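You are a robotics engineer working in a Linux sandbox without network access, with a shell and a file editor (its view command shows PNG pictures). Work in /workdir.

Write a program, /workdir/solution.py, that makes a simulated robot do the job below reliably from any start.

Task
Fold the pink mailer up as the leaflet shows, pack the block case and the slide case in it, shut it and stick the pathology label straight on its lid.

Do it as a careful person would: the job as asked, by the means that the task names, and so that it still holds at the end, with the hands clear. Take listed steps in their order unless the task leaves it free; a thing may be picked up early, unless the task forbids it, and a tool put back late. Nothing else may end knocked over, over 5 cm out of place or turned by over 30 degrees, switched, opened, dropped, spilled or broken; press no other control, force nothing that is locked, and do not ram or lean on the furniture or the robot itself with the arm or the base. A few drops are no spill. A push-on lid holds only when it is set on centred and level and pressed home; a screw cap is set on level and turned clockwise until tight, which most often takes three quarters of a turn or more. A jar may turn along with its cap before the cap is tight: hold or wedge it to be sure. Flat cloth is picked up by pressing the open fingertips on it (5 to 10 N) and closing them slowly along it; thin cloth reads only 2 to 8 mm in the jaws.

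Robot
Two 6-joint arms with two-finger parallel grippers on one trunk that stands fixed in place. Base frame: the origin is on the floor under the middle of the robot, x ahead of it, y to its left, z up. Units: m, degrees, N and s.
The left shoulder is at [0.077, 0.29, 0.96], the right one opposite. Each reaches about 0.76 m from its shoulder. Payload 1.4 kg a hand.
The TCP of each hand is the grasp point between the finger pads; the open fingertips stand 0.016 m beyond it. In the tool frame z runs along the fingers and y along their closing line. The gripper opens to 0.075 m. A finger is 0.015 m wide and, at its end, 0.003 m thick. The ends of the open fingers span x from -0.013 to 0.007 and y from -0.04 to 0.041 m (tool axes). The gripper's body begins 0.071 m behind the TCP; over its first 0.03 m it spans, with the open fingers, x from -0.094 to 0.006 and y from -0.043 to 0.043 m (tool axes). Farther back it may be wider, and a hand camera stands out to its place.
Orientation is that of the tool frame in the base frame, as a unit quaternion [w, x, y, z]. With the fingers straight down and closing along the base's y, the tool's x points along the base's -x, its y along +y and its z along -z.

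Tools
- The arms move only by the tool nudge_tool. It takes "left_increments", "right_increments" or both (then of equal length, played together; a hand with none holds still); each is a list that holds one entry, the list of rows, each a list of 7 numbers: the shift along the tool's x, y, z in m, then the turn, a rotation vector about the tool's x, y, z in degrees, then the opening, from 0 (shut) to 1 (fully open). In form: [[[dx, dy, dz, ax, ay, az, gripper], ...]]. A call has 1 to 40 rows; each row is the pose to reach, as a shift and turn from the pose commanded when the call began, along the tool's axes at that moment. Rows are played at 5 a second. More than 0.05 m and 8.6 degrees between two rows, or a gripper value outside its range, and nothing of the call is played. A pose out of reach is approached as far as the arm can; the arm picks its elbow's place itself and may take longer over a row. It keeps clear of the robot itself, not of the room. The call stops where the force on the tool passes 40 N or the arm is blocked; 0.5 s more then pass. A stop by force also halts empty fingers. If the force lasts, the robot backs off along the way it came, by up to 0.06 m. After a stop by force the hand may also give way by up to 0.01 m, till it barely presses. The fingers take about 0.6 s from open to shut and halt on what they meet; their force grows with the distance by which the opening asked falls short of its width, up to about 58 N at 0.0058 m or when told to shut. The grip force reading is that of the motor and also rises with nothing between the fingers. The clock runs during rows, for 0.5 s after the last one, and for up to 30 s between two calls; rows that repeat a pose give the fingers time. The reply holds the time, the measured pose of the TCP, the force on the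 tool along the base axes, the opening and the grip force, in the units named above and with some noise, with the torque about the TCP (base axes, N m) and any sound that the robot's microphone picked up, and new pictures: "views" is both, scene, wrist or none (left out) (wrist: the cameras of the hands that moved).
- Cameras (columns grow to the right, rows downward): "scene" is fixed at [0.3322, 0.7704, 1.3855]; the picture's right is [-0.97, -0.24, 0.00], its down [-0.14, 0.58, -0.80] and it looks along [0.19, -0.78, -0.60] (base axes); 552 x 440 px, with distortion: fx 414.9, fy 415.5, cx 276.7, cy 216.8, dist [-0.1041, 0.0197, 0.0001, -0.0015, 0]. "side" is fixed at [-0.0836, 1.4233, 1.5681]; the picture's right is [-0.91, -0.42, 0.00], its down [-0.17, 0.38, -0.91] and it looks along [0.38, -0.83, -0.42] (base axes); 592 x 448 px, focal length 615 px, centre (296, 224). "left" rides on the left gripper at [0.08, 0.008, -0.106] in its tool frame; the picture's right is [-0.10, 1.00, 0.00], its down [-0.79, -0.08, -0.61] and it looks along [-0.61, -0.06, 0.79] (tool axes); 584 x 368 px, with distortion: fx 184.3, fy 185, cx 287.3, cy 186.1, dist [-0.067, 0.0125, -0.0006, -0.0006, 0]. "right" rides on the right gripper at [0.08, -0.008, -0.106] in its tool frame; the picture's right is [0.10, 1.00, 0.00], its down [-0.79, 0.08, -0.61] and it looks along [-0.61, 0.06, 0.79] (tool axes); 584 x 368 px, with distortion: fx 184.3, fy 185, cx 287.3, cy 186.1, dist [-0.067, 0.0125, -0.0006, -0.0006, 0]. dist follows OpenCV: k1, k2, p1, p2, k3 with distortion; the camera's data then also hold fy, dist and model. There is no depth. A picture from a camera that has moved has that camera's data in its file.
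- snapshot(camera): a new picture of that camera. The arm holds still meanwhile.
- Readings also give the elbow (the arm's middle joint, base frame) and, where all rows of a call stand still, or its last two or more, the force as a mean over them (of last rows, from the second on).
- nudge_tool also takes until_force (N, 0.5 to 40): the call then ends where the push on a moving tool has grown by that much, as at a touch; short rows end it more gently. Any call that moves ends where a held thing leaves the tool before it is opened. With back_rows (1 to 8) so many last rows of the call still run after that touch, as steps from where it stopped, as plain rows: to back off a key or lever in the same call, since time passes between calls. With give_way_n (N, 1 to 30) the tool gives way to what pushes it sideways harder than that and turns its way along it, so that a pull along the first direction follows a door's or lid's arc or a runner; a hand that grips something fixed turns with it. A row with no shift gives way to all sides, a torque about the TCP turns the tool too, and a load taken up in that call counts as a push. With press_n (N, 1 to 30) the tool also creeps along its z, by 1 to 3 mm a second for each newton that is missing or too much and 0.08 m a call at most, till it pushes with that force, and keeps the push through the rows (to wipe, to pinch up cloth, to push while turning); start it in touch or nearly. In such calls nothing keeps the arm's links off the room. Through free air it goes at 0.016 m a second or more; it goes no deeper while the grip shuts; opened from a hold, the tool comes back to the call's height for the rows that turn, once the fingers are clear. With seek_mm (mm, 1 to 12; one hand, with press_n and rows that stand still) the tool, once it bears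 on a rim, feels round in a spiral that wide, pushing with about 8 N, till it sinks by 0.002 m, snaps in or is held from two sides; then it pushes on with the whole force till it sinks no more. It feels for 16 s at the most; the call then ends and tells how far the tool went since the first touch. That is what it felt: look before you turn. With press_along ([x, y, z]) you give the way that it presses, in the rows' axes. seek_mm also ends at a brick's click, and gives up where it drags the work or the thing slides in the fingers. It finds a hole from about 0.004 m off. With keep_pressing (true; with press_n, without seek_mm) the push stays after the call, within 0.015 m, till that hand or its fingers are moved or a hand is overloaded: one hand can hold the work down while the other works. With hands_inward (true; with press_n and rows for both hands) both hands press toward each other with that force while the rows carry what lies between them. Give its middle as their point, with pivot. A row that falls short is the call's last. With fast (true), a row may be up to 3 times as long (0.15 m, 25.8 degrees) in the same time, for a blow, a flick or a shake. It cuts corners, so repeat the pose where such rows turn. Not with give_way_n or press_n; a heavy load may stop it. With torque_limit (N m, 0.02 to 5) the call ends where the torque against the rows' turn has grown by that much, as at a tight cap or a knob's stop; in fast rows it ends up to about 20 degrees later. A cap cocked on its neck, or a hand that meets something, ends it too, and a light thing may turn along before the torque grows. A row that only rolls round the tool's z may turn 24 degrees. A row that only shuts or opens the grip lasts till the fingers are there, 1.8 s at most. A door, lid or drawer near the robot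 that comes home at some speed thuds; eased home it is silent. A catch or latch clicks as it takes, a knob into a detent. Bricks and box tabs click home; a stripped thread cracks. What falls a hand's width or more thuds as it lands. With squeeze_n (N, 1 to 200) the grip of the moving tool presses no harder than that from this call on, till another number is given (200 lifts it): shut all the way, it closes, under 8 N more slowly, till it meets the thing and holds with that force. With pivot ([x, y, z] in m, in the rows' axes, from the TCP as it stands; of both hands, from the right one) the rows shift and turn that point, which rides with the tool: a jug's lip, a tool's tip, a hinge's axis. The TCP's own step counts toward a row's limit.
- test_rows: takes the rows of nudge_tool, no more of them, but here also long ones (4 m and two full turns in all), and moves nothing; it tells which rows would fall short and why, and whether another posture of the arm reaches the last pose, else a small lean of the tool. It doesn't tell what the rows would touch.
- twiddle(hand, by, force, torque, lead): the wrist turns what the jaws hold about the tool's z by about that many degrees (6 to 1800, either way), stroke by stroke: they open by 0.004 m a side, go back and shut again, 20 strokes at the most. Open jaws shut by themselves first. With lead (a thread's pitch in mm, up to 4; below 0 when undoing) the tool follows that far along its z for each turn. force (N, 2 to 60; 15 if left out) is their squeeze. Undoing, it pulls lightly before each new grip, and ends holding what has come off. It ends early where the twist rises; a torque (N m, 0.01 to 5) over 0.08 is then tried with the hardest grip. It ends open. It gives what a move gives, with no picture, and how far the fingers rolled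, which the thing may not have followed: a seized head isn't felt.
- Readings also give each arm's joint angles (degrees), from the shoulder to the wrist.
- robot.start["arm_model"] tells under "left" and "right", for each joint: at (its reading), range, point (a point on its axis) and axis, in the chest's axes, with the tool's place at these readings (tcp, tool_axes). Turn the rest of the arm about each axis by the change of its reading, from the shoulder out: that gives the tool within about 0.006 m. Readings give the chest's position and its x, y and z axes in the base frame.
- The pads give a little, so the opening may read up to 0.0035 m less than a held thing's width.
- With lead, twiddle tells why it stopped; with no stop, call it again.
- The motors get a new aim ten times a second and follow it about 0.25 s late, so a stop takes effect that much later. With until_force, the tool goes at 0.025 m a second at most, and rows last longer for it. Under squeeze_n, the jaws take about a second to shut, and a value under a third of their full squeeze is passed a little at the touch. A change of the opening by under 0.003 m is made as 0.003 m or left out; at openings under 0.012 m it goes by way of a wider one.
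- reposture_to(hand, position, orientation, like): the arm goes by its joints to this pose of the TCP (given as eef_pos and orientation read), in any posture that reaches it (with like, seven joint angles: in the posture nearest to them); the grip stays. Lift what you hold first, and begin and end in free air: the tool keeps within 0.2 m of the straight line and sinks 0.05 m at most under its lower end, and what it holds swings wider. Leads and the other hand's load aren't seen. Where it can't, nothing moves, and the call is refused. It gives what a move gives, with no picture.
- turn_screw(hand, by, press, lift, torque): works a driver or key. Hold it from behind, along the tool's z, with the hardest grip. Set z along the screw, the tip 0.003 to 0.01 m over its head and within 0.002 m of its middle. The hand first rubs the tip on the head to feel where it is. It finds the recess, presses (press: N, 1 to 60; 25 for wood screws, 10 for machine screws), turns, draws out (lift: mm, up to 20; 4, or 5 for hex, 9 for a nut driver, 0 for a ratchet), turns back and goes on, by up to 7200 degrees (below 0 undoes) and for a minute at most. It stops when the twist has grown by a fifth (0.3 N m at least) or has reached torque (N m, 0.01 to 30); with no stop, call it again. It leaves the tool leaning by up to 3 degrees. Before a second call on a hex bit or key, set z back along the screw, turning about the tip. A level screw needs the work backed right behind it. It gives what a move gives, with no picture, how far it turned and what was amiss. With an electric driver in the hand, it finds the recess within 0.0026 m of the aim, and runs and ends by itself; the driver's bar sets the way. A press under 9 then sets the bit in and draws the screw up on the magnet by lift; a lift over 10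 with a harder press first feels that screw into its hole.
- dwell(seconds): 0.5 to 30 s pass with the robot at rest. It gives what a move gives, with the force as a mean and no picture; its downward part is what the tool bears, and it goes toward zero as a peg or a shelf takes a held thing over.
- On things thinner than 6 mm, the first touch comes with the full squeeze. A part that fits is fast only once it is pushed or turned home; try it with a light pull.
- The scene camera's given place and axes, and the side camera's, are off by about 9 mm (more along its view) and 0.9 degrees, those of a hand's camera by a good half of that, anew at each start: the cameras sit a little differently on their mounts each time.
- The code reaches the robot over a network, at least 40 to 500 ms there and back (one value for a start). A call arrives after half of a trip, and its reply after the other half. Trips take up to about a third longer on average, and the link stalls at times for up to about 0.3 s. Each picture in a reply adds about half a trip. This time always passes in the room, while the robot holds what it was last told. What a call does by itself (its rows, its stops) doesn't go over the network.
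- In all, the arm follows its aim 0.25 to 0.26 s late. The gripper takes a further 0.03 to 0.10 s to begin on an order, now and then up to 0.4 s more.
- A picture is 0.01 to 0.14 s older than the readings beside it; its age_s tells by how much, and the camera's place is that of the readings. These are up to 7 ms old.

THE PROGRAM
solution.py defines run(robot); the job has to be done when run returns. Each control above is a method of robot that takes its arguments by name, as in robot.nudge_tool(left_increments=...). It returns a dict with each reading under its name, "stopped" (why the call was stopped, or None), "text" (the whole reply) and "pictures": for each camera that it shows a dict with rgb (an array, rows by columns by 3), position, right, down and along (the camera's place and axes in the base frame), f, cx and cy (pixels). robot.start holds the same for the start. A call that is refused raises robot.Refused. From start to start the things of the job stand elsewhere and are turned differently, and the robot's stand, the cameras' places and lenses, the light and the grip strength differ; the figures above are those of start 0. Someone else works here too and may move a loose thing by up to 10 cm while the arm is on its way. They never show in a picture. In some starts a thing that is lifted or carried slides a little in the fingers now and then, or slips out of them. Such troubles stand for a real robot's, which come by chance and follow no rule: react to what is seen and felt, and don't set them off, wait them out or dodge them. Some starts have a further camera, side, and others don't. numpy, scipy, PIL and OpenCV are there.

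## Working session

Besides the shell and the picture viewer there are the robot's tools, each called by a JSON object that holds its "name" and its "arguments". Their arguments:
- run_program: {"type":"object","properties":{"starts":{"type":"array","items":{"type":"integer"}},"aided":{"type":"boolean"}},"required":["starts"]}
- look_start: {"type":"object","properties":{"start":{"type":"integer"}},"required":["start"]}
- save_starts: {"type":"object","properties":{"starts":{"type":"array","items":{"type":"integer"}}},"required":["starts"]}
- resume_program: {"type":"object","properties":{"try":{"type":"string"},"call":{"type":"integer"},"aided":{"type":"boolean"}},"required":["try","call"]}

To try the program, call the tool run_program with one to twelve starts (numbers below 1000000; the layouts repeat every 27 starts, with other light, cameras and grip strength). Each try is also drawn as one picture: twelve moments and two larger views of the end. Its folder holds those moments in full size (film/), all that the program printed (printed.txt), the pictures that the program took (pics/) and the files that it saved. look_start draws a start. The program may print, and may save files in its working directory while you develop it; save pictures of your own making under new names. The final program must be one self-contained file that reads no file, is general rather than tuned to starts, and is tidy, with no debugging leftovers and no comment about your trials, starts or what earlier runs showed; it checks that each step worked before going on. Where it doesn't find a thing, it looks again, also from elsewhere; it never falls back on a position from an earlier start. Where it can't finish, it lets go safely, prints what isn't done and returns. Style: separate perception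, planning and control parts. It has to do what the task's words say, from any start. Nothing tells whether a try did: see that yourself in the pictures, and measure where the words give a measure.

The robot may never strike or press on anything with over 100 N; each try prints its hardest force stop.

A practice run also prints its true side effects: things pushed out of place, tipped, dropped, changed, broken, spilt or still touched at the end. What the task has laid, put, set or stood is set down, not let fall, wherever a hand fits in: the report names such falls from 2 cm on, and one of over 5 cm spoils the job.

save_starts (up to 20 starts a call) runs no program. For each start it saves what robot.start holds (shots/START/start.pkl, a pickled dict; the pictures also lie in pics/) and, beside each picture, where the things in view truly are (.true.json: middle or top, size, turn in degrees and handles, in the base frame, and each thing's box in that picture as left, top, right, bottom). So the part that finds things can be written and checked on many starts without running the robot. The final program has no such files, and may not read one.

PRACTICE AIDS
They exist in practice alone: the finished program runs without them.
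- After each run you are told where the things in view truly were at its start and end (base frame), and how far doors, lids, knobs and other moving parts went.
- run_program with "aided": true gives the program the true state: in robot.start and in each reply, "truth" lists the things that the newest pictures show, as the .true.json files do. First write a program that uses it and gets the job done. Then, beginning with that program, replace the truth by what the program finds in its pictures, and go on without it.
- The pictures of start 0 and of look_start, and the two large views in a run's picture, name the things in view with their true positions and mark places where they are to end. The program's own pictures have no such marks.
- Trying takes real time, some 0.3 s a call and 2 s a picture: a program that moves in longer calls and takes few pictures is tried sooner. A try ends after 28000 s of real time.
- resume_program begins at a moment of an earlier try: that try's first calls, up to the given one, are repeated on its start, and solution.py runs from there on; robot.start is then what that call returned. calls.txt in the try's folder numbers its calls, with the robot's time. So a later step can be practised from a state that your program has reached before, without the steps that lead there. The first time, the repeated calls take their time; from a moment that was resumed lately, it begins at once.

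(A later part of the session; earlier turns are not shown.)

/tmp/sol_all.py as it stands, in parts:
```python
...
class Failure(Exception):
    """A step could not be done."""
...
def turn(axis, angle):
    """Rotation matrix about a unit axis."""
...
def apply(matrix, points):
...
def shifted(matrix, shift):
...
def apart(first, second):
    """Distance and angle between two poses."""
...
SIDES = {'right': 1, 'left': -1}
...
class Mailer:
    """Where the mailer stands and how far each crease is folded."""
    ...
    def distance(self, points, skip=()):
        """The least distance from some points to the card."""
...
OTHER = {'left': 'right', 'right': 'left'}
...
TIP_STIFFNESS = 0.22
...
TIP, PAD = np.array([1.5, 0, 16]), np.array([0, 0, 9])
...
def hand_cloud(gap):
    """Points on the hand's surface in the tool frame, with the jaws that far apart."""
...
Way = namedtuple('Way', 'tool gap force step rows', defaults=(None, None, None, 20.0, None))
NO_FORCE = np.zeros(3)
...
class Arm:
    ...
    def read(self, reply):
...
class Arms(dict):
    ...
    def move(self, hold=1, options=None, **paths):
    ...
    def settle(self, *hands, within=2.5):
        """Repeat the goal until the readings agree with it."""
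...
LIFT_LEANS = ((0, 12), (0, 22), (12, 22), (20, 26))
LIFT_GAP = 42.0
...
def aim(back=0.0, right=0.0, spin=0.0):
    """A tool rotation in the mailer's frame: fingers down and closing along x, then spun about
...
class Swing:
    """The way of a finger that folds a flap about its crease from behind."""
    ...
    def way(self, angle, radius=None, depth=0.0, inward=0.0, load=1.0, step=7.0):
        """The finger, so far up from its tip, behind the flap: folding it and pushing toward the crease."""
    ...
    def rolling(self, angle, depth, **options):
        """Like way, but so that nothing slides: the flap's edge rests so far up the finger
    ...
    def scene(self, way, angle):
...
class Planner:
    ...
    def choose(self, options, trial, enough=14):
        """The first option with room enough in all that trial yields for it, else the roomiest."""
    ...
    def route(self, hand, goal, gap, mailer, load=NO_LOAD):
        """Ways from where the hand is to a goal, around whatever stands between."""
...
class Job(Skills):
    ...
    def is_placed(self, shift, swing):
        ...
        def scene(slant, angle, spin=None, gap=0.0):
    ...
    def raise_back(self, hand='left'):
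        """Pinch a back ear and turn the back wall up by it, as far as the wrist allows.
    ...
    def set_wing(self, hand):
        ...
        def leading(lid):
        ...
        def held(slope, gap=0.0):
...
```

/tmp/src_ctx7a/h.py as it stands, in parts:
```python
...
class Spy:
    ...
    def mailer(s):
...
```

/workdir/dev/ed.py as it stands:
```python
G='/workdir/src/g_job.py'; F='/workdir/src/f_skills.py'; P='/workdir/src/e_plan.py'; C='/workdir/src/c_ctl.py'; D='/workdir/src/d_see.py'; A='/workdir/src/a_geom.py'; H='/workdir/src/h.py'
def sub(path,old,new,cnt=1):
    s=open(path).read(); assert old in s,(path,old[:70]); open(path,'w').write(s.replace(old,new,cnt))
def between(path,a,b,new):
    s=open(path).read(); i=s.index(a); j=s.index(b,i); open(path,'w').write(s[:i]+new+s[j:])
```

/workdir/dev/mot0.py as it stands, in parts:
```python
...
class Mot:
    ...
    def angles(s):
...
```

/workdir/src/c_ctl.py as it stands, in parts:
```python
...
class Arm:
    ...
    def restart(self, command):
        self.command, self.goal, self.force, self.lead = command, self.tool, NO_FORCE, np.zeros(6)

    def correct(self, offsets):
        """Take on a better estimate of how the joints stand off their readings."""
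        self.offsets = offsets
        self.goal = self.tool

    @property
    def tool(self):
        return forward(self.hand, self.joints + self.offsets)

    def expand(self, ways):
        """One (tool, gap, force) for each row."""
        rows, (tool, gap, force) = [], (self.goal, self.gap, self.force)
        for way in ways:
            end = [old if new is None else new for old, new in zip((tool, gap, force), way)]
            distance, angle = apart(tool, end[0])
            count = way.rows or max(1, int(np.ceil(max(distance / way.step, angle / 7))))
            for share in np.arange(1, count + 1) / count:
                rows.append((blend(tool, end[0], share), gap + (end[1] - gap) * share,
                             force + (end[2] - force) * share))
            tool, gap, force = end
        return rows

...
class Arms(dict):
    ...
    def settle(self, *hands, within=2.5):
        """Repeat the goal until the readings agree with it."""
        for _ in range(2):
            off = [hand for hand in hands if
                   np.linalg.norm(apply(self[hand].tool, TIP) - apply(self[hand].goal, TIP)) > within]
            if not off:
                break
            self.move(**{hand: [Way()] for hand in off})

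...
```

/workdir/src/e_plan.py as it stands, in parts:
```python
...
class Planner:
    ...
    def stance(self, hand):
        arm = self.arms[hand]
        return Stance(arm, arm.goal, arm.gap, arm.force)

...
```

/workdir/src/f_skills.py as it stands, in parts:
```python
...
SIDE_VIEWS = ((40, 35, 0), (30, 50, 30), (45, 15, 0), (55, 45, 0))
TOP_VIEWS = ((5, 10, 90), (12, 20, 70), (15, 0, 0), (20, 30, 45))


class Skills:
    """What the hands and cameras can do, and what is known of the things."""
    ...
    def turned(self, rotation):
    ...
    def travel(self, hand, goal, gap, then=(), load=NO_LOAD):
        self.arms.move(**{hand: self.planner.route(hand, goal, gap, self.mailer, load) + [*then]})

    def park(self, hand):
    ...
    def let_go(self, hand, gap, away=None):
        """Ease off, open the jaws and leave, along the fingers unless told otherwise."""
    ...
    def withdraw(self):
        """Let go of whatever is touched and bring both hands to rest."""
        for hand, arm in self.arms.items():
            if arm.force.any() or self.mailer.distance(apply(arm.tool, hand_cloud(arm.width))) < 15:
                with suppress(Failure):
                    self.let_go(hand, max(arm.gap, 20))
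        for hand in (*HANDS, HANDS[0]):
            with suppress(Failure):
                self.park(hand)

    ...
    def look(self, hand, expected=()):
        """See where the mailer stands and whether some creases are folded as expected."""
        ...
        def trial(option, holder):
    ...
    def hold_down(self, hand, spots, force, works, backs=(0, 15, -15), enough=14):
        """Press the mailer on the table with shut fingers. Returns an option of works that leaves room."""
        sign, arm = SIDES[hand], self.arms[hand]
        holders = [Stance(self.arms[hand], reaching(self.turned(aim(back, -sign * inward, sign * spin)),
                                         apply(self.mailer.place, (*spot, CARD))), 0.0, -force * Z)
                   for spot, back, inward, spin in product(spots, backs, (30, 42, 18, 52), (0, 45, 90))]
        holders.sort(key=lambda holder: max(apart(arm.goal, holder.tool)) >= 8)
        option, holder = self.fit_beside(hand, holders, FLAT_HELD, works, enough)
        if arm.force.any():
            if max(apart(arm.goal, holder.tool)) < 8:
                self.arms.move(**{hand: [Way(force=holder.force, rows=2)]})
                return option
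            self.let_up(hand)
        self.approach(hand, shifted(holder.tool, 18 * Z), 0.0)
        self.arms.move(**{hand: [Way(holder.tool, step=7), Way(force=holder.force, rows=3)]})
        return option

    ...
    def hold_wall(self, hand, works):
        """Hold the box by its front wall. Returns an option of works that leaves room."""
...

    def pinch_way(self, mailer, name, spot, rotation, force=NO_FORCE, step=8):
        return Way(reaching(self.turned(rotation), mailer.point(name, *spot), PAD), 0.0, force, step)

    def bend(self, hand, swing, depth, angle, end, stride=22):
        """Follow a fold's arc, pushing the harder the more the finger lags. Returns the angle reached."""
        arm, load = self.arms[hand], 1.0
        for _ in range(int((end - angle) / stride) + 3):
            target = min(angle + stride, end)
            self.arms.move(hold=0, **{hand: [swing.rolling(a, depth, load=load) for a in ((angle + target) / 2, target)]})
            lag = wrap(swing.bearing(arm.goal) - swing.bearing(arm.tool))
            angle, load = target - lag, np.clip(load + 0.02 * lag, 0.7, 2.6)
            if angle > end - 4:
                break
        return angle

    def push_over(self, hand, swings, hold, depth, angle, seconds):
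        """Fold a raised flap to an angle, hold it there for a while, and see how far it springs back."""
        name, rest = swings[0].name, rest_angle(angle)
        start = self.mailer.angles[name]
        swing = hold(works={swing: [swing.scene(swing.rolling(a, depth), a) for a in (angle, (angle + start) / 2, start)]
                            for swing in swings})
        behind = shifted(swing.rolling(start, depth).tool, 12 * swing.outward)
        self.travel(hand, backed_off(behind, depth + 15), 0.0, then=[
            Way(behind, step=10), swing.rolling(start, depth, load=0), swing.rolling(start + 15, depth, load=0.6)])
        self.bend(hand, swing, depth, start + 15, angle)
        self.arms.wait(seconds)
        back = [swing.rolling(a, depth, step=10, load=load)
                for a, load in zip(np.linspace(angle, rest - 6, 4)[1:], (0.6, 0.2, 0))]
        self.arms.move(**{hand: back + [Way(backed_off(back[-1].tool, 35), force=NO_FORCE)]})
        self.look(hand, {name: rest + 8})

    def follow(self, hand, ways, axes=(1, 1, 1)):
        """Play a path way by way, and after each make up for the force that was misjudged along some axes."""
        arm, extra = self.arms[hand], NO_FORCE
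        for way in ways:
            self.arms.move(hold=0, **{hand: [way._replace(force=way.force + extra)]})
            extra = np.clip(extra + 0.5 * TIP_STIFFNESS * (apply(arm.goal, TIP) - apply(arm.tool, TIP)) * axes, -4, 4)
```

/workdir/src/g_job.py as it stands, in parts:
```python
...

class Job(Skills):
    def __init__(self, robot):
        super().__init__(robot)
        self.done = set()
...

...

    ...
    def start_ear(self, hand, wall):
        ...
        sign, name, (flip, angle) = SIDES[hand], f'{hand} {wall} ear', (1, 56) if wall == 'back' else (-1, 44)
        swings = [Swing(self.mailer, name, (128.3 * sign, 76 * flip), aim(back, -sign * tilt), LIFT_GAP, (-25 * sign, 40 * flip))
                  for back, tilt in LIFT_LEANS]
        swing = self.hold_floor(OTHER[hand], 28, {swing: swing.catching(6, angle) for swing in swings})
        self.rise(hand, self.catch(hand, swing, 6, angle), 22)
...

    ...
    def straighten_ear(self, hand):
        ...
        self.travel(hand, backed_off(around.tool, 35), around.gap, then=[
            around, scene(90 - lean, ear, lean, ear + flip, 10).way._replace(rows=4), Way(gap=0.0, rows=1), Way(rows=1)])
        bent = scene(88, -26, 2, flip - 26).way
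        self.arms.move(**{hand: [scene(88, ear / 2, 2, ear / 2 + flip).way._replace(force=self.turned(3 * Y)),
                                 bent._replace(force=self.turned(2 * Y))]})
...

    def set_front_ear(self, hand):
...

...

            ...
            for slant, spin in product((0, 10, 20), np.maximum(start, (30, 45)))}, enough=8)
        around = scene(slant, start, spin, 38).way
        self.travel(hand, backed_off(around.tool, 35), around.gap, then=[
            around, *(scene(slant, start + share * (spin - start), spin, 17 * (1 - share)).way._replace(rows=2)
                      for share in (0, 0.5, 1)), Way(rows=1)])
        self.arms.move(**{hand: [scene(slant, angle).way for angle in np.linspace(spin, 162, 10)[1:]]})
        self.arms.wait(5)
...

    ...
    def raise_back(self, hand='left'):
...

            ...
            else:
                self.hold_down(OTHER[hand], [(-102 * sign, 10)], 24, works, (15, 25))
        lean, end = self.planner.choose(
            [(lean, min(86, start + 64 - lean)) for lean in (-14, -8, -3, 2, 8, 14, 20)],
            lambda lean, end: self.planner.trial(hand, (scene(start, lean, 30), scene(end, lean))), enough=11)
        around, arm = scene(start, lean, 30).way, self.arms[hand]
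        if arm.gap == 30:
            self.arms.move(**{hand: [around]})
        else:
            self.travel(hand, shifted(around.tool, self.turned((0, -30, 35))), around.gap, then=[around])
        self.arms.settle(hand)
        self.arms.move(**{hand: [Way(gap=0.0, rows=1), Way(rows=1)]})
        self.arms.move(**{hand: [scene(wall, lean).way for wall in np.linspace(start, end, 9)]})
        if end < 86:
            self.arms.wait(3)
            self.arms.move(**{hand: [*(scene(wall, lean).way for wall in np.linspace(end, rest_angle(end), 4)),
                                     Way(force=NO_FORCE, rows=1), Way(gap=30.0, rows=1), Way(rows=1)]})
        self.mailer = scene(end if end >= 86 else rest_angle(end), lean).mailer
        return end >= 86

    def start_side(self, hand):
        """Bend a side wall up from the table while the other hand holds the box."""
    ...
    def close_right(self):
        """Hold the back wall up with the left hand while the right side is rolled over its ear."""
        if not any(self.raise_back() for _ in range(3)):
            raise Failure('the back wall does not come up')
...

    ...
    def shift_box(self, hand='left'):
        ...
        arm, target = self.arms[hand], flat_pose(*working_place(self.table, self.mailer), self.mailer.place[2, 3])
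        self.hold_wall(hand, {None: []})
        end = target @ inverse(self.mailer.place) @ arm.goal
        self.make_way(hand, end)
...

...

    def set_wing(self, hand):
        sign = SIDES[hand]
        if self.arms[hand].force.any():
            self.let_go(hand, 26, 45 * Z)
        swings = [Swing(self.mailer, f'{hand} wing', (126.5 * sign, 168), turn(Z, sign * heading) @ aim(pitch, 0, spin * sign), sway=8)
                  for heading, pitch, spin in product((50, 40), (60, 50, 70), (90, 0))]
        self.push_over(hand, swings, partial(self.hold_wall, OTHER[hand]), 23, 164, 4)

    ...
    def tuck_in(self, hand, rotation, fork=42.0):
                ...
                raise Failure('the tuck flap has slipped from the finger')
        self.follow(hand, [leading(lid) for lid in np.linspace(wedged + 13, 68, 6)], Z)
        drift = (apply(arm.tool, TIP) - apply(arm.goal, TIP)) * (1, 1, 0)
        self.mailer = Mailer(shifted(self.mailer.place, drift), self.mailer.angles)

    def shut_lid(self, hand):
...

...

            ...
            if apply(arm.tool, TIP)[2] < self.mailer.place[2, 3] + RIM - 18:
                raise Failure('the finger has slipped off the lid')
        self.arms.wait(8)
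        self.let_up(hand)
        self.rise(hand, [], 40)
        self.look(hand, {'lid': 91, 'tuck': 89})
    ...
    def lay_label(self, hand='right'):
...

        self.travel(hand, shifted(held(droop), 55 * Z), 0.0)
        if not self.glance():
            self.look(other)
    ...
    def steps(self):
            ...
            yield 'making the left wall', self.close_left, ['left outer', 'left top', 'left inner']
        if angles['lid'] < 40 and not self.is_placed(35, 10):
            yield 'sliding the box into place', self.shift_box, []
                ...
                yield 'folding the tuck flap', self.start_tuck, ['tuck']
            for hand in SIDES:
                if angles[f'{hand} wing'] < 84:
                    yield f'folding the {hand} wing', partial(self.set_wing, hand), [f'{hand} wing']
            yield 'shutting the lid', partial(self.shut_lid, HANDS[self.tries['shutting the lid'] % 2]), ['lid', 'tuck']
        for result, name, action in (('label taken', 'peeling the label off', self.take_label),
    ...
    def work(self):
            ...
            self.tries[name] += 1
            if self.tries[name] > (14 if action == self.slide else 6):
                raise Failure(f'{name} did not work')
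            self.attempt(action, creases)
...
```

```bash
cd /workdir && cat > /tmp/e6.py <<'E'
exec(open('dev/ed.py').read())
# travel pauses before the last ways
sub(F,"""        self.arms.move(**{hand: self.planner.route(hand, goal, gap, self.mailer, load) + [*then]})
""","""        \"\"\"Go through free air to a goal, let the arm catch up, and play some more ways from there.\"\"\"
        self.arms.move(**{hand: self.planner.route(hand, goal, gap, self.mailer, load) + ([Way(rows=2), *then] if then else [])})
""")
# withdraw rises further when still close
sub(F,"""        for hand, arm in self.arms.items():
            if arm.force.any() or self.mailer.distance(apply(arm.tool, hand_cloud(arm.width))) < 15:
                with suppress(Failure):
                    self.let_go(hand, max(arm.gap, 20))
""","""        for (hand, arm), (away, near) in product(self.arms.items(), ((None, 15), (45 * Z, 10))):
            if arm.force.any() or self.mailer.distance(apply(arm.tool, hand_cloud(arm.width))) < near:
                with suppress(Failure):
                    self.let_go(hand, max(arm.gap, 20), away)
""")
sub(F,"""    def pinch_way(self, mailer,""","""    def check_pinch(self, hand):
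        if self.arms[hand].width < THINNEST:
            raise Failure('the card is not between the fingers')

    def pinch_way(self, mailer,""")
sub(F,"""Way(force=holder.force, rows=2)]})
        return option

    def catch""","""Way(force=holder.force, rows=2)]})
            self.check_pinch(hand)
        return option

    def catch""")
sub(F,"""TOP_VIEWS = ((5, 10, 90), (12, 20, 70), (15, 0, 0), (20, 30, 45))
""","""TOP_VIEWS = ((5, 10, 90), (12, 20, 70), (15, 0, 0), (20, 30, 45))
# The least opening that the jaws read when they pinch the card.
THINNEST = 0.8
""")
# wings
sub(F,"def bend(self, hand, swing, depth, angle, end, stride=22):","def bend(self, hand, swing, depth, angle, end, load, stride=22):")
sub(F,"arm, load = self.arms[hand], 1.0\n","arm = self.arms[hand]\n")
sub(F,"def push_over(self, hand, swings, hold, depth, angle, seconds):","def push_over(self, hand, swings, hold, depth, angle, seconds, load=1.0):")
sub(F,"self.bend(hand, swing, depth, start + 15, angle)","self.bend(hand, swing, depth, start + 15, angle, load)")
sub(F,"""        back = [swing.rolling(a, depth, step=10, load=load)
                for a, load in zip(""","""        back = [swing.rolling(a, depth, step=10, load=share)
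                for a, share in zip(""")
sub(G,"(126.5 * sign, 168)","(126.5 * sign, WINGY)")
sub(G,"partial(self.hold_wall, OTHER[hand]), 23, 164, 4)","partial(self.hold_wall, OTHER[hand]), 20, 170, 4, load=0.7)")
sub(G,"""    def set_wing(self, hand):
""","""    def set_wing(self, hand):
        \"\"\"Fold a wing of the lid so far that it stays leaning inward, where it will bear the tuck flap.\"\"\"
""")
sub(G,"""            for hand in SIDES:
                if angles[f'{hand} wing'] < 84:
                    yield f'folding the {hand} wing', partial(self.set_wing, hand), [f'{hand} wing']
""","""            too_wide = max(angles['left wing'], angles['right wing']) < 97.5 and angles['tuck'] < 62
            for hand in SIDES:
                wing = f'{hand} wing'
                if angles[wing] < 84 or too_wide and angles['left wing'] >= 84 and self.tries[f'folding the {wing}'] < 2:
                    yield f'folding the {wing}', partial(self.set_wing, hand), [wing]
""")
# front ears
sub(G,"""            around, scene(90 - lean, ear, lean, ear + flip, 10).way._replace(rows=4), Way(gap=0.0, rows=1), Way(rows=1)])
""","""            around, scene(90 - lean, ear, lean, ear + flip, 10).way._replace(rows=4), Way(gap=0.0, rows=1), Way(rows=1)])
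        self.check_pinch(hand)
""")
sub(G,"""            around, *(scene(slant, start + share * (spin - start), spin, 17 * (1 - share)).way._replace(rows=2)
                      for share in (0, 0.5, 1)), Way(rows=1)])
""","""            around, *(scene(slant, start + share * (spin - start), spin, 17 * (1 - share)).way._replace(force=share * inward, rows=2)
                      for share in (0, 0.5, 1)), Way(rows=1)])
        self.check_pinch(hand)
""")
sub(G,"""        around = scene(slant, start, spin, 38).way
""","""        around, inward = scene(slant, start, spin, 38).way, self.turned(SIDES[hand] * (start - spin) / 45 * X)
""")
sub(G,"""        self.arms.move(**{hand: [Way(gap=0.0, rows=1), Way(rows=1)]})
        self.arms.move(**{hand: [scene(angle, slant, end).way""","""        self.arms.move(**{hand: [Way(gap=0.0, rows=1), Way(rows=1)]})
        self.check_pinch(hand)
        self.arms.move(**{hand: [scene(angle, slant, end).way""")
# back wall
between(G,"        lean, end = self.planner.choose(\n            [(lean, min(86","        if end < 86:\n","""        lean, end = self.planner.choose(
            [(lean, min(86, start + 64 - lean)) for lean in (-14, -8, -3, 2, 8, 14, 20)],
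            lambda lean, end: (room + min(room, 5) * (end >= 86) for room in
                               self.planner.trial(hand, (scene(start, lean, 34), scene(end, lean)))), enough=11 + 5 * (start > 15))
        around, arm, away = scene(start, lean, 34).way, self.arms[hand], self.turned((0, -30, 40))
        if apart(arm.goal, around.tool)[0] < 25:
            self.arms.move(**{hand: [around]})
        else:
            self.travel(hand, shifted(around.tool, away), around.gap, then=[around])
        self.arms.settle(hand)
        self.arms.move(**{hand: [Way(gap=0.0, rows=1), Way(rows=1)]})
        gripped = arm.width > THINNEST and apart(arm.tool, arm.goal)[0] < 10
        if gripped:
            self.arms.move(**{hand: [scene(wall, lean).way for wall in np.linspace(start, end, 9)]})
        if not gripped or arm.width < THINNEST:
            self.let_go(hand, around.gap, away)
            self.look(hand, {'back': start, name: ear})
            return False
""")
sub(G,"Way(force=NO_FORCE, rows=1), Way(gap=30.0, rows=1), Way(rows=1)]})\n        self.mailer = scene(end","Way(force=NO_FORCE, rows=1), Way(gap=around.gap, rows=1), Way(rows=1)]})\n        self.mailer = scene(end")
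sub(G,"self.raise_back() for _ in range(3)","self.raise_back() for _ in range(6)")
# shifting the box
sub(G,"""        self.hold_wall(hand, {None: []})
        end = target""","""        if self.arms[OTHER[hand]].force.any():
            self.withdraw()
        self.hold_wall(hand, {None: []})
        end = target""")
sub(G,"if angles['lid'] < 40 and not self.is_placed(35, 10):","if angles['lid'] < 12 and not self.is_placed(*((35, 10) if angles['tuck'] < 30 else (55, 16))):")
# lid checks
sub(G,"""        self.follow(hand, [leading(lid) for lid in np.linspace(wedged + 13, 68, 6)], Z)
        drift = (apply(arm.tool, TIP) - apply(arm.goal, TIP)) * (1, 1, 0)
        self.mailer = Mailer(shifted(self.mailer.place, drift), self.mailer.angles)
""","""        lagging = (leading(68) for _ in range(3) if arm.lag[2] > 5)
        self.follow(hand, chain(map(leading, np.linspace(wedged + 13, 68, 6)), lagging), Z)
        self.mailer = Mailer(shifted(self.mailer.place, arm.lag * (1, 1, 0)), self.mailer.angles)
""")
sub(G,"""                raise Failure('the finger has slipped off the lid')
""","""                raise Failure('the finger has slipped off the lid')
            if arm.lag[2] > 14:
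                raise Failure('the lid does not go down')
""")
sub(C,"""    def expand(self, ways):""","""    @property
    def lag(self):
        \"\"\"Where the fingertips stand from where they are meant to be.\"\"\"
        return apply(self.tool, TIP) - apply(self.goal, TIP)

    def expand(self, ways):""")
sub(C,"""            off = [hand for hand in hands if
                   np.linalg.norm(apply(self[hand].tool, TIP) - apply(self[hand].goal, TIP)) > within]
""","""            off = [hand for hand in hands if np.linalg.norm(self[hand].lag) > within]
""")
sub(F,"extra + 0.5 * TIP_STIFFNESS * (apply(arm.goal, TIP) - apply(arm.tool, TIP)) * axes","extra - 0.5 * TIP_STIFFNESS * arm.lag * axes")
# label
sub(G,"""        self.travel(hand, shifted(held(droop), 55 * Z), 0.0)
""","""        self.park(other)
        self.travel(hand, shifted(held(droop), 55 * Z), 0.0)
""")
# ear catch variation, tries
sub(G,"""        swings = [Swing(self.mailer, name, (128.3 * sign, 76 * flip), aim(back, -sign * tilt), LIFT_GAP, (-25 * sign, 40 * flip))
                  for back, tilt in LIFT_LEANS]
""","""        rotations = [aim(back, -sign * tilt) for back, tilt in LIFT_LEANS]
        if wall == 'back' and self.tries[f'bending the {name} up'] % 2 == 0:
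            rotations.insert(0, turn(Z, -15 * sign) @ aim(0, -26 * sign))
        swings = [Swing(self.mailer, name, (128.3 * sign, 76 * flip), rotation, LIFT_GAP, (-25 * sign, 40 * flip)) for rotation in rotations]
""")
sub(G,"""            if self.tries[name] > (14 if action == self.slide else 6):
""","""            if self.tries[name] > MOST_TRIES.get(name.split()[0], 6):
""")
sub(G,"""

class Job(Skills):""","""
# How often a step of some kind may be tried, where that is not six times.
MOST_TRIES = {'sliding': 14, 'bending': 10, 'making': 4}


class Job(Skills):""")
E
python3 /tmp/e6.py; for r in runs/080_* runs/077_*; do echo "$(basename $r | cut -c2-3,10-) $(awk '/^== shutting/{n++} n==1' $r/log.txt | grep ' shut_lid [LR]' | grep -o ' [0-9.-]*\] F' | tr -d ']F\n' | sed 's/\.[0-9]//g; s/  / /g')"; done | grep '  ' | tr '\n' ';'; cat dev/feas_steps.py | grep -i "wing\|rfe\|right.*front\|back"; cat dev/lib.py | head -5
```

```text
800  -3 -7 -7 -8 -5 -7 ;8016  0 -5 -7 -10 -5 -7 ;8019  6 4 9 15 18 12 ;8026  6 8 11 18 17 12 ;803  5 7 13 20 22 15 ;804  -1 -4 -4 -6 -6 -8 ;805  0 -2 0 -2 -7 -9 ;806  -1 -2 1 -4 -6 -9 ;7713  -2 -4 -4 -6 -5 -7 ;7714  -2 -5 -6 -9 -7 -9 ;7715  -4 -8 -7 -9 -7 -9 ;7718  -3 -8 -6 -6 -6 -9 ;7721  -1 -5 -4 -4 -5 -7 ;7722  -1 -5 -4 -8 -6 -7 ;7724  -2 -5 -4 -7 -6 -8 ;779  -5 -9 -8 -11 -7 -9 ;    add(h[0]+' back catch',lambda j,h=h:j.start_ear(h,'back'),**{h+'_back_ear':17})
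    add(h[0]+' back ear',lambda j,h=h:j.set_back_ear(h),**{h+'_back_ear':94})
add('close r',lambda j:j.close_right(),right_outer=51,right_top=49,right_inner=9,back=42,left_back_ear=80)
add('close r3',lambda j:j.close_right(),right_outer=90,right_top=86,right_inner=94,back=88,left_back_ear=80)
add('close l',lambda j:j.close_left(),left_outer=90,left_top=86,left_inner=94,left_back_ear=90)
add('r wing',lambda j:j.set_wing('right'),right_wing=96)
add('l wing',lambda j:j.set_wing('left'),left_wing=96)
import glob,sys,pickle
for _f in sorted(glob.glob('/workdir/src/[a-g]_*.py')): exec(compile(open(_f).read(),_f,'exec'))
np.set_printoptions(precision=1, suppress=True, linewidth=170)
LIB=1
class _A:
```

```bash
cd /workdir; grep -n WINGY src/*.py; wc -l src/*.py; cat mk; cat dev/all.sh; cat dev/feas.py
```

```text
src/g_job.py:417:        swings = [Swing(self.mailer, f'{hand} wing', (126.5 * sign, WINGY), turn(Z, sign * heading) @ aim(pitch, 0, spin * sign), sway=8)
   212 src/a_geom.py
   139 src/b_kin.py
   195 src/c_ctl.py
   533 src/d_see.py
   361 src/e_plan.py
   292 src/f_skills.py
   652 src/g_job.py
   150 src/h.py
  2534 total
#!/bin/bash
# ./mk main.py : builds solution.py from the modules, the harness and a main
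cd /workdir; cat src/[a-g]_*.py src/h.py $1 > solution.py; python3 -m py_compile solution.py
#!/bin/bash
# fake-run layouts; prints one line each
cp /workdir/solution.py /tmp/sol_all.py
printf "%s\n" "$@" | OMP_NUM_THREADS=1 OPENBLAS_NUM_THREADS=1 SOL=/tmp/sol_all.py xargs -P2 -I{} sh -c 'timeout 400 python3 /workdir/dev/fake.py {} > /tmp/fake_{}.out 2>&1'
for s in "$@"; do f=/tmp/fake/$s/log.txt
 echo "$s: slides $(grep -c '== sliding' $f) at $(grep -A40 '== raising the front' $f | grep -m1 SEE | grep -o '\[[^]]*\]' | head -1) then $(grep SEE $f | tail -1| grep -o '\[[^]]*\]' | head -1) $(tail -1 $f | cut -c8-22) $(head -c 90 /tmp/fake_$s.out) $(grep FAILURE $f | sort | uniq -c | sort -rn | head -3 | cut -c6-90 | tr '\n' ';') $(grep -c '!! arms' $f)!"
done
# feasible places per step:  feas.py [step name part ...]
exec(open('/workdir/dev/lib.py').read())
from multiprocessing import Pool
class NA(Arm):
    def __init__(s,h): s.hand=h; s.offsets=np.zeros(6); s.gap=s.width=0.; s.grip=15; s.felt=NO_FORCE; s.joints=solve(h,PARK[h]); s.restart(PARK[h]); s.adrift=False
class NAS(Arms):
    def __init__(s): dict.__init__(s,{h:NA(h) for h in HANDS}); s.clicks=0; s.worst=99
    def play(s,rows,o):
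        for h in rows[0]:
            a=s[h]; a.command=rows[-1][h][0]; a.joints=solve(h,a.goal); a.width=max(a.gap,2)
            s.worst=min(s.worst,3*min(joint_room(h,r[h][0]) for r in rows)+ 3)
        s.clicks+=1; return len(rows),False
    def wait(s,t): pass
class NJ(Job):
    def __init__(s,place,angles):
        s.arms=NAS(); s.planner=Planner(s.arms); s.mailer=Mailer(place).folded(angles); s.things={}; s.done=set(); s.least=99; s.eyes=s
        ch=s.planner.choose
        def choose(o,t,*a,**k):
            best=ch(o,t,*a,**k); s.least=min(s.least,min(t(*best))); return best
        s.planner.choose=choose
    def take(s,*h): return []
    def look(s,h,e=()): s.mailer=s.mailer.folded(dict(e))
    def glance(s,*a,**k): return True
    def check_hold(s,*a): pass
    def check_packed(s,*a): pass
    def spot(s,name,hand='right'): return s.things[name]
    def find_label(s,h,p,t): return p
track_mailer=lambda p,m,u:m
fit_thing=lambda p,n,pl,*a:Sighting(pl,1)
A={}; STEPS=[]
def add(name,f,**after):
    STEPS.append((name,f,dict(A))); A.update({k.replace('_',' '):v for k,v in after.items()})
exec(open('/workdir/dev/feas_steps.py').read())
XS=[int(x) for x in os.environ.get('XS','350 375 400 425 450').split()]; YS=[int(x) for x in os.environ.get('YS','-20 20 60 100 140 175').split()]; YAW=float(os.environ.get('YAW',-90))
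def one(a):
    i,x,y=a; name,f,ang=STEPS[i]; j=NJ(flat_pose(x,y,YAW,TABLE),ang)
    j.things={'block case':flat_pose(520,-230,-90,748),'slide case':flat_pose(450,-230,-90,748),'label':flat_pose(620,-230,-90,823)}
    try: f(j); return '%3.0f'%min(j.least,j.arms.worst)
    except Failure as e:
        import traceback; 
        if os.environ.get('WHY'): print(name,x,y,e,[t.name for t in traceback.extract_tb(e.__traceback__)][2:])
        return '  '+('r' if 'reach' in str(e) else 'w' if 'way' in str(e) else 's' if 'seen' in str(e) else '-')
if __name__=='__main__':
    print(' '*14,' | '.join('x%d'%x+' '*(4*len(YS)-5) for x in XS),' y',YS)
    with Pool(2) as p:
        for i,(name,_,_) in enumerate(STEPS):
            if sys.argv[1:] and not any(w in name for w in sys.argv[1:]): continue
            r=p.map(one,[(i,x,y) for x in XS for y in YS],1)
            print('%-14s'%name,' | '.join(' '.join(r[k:k+len(YS)]) for k in range(0,len(r),len(YS))),flush=True)
```

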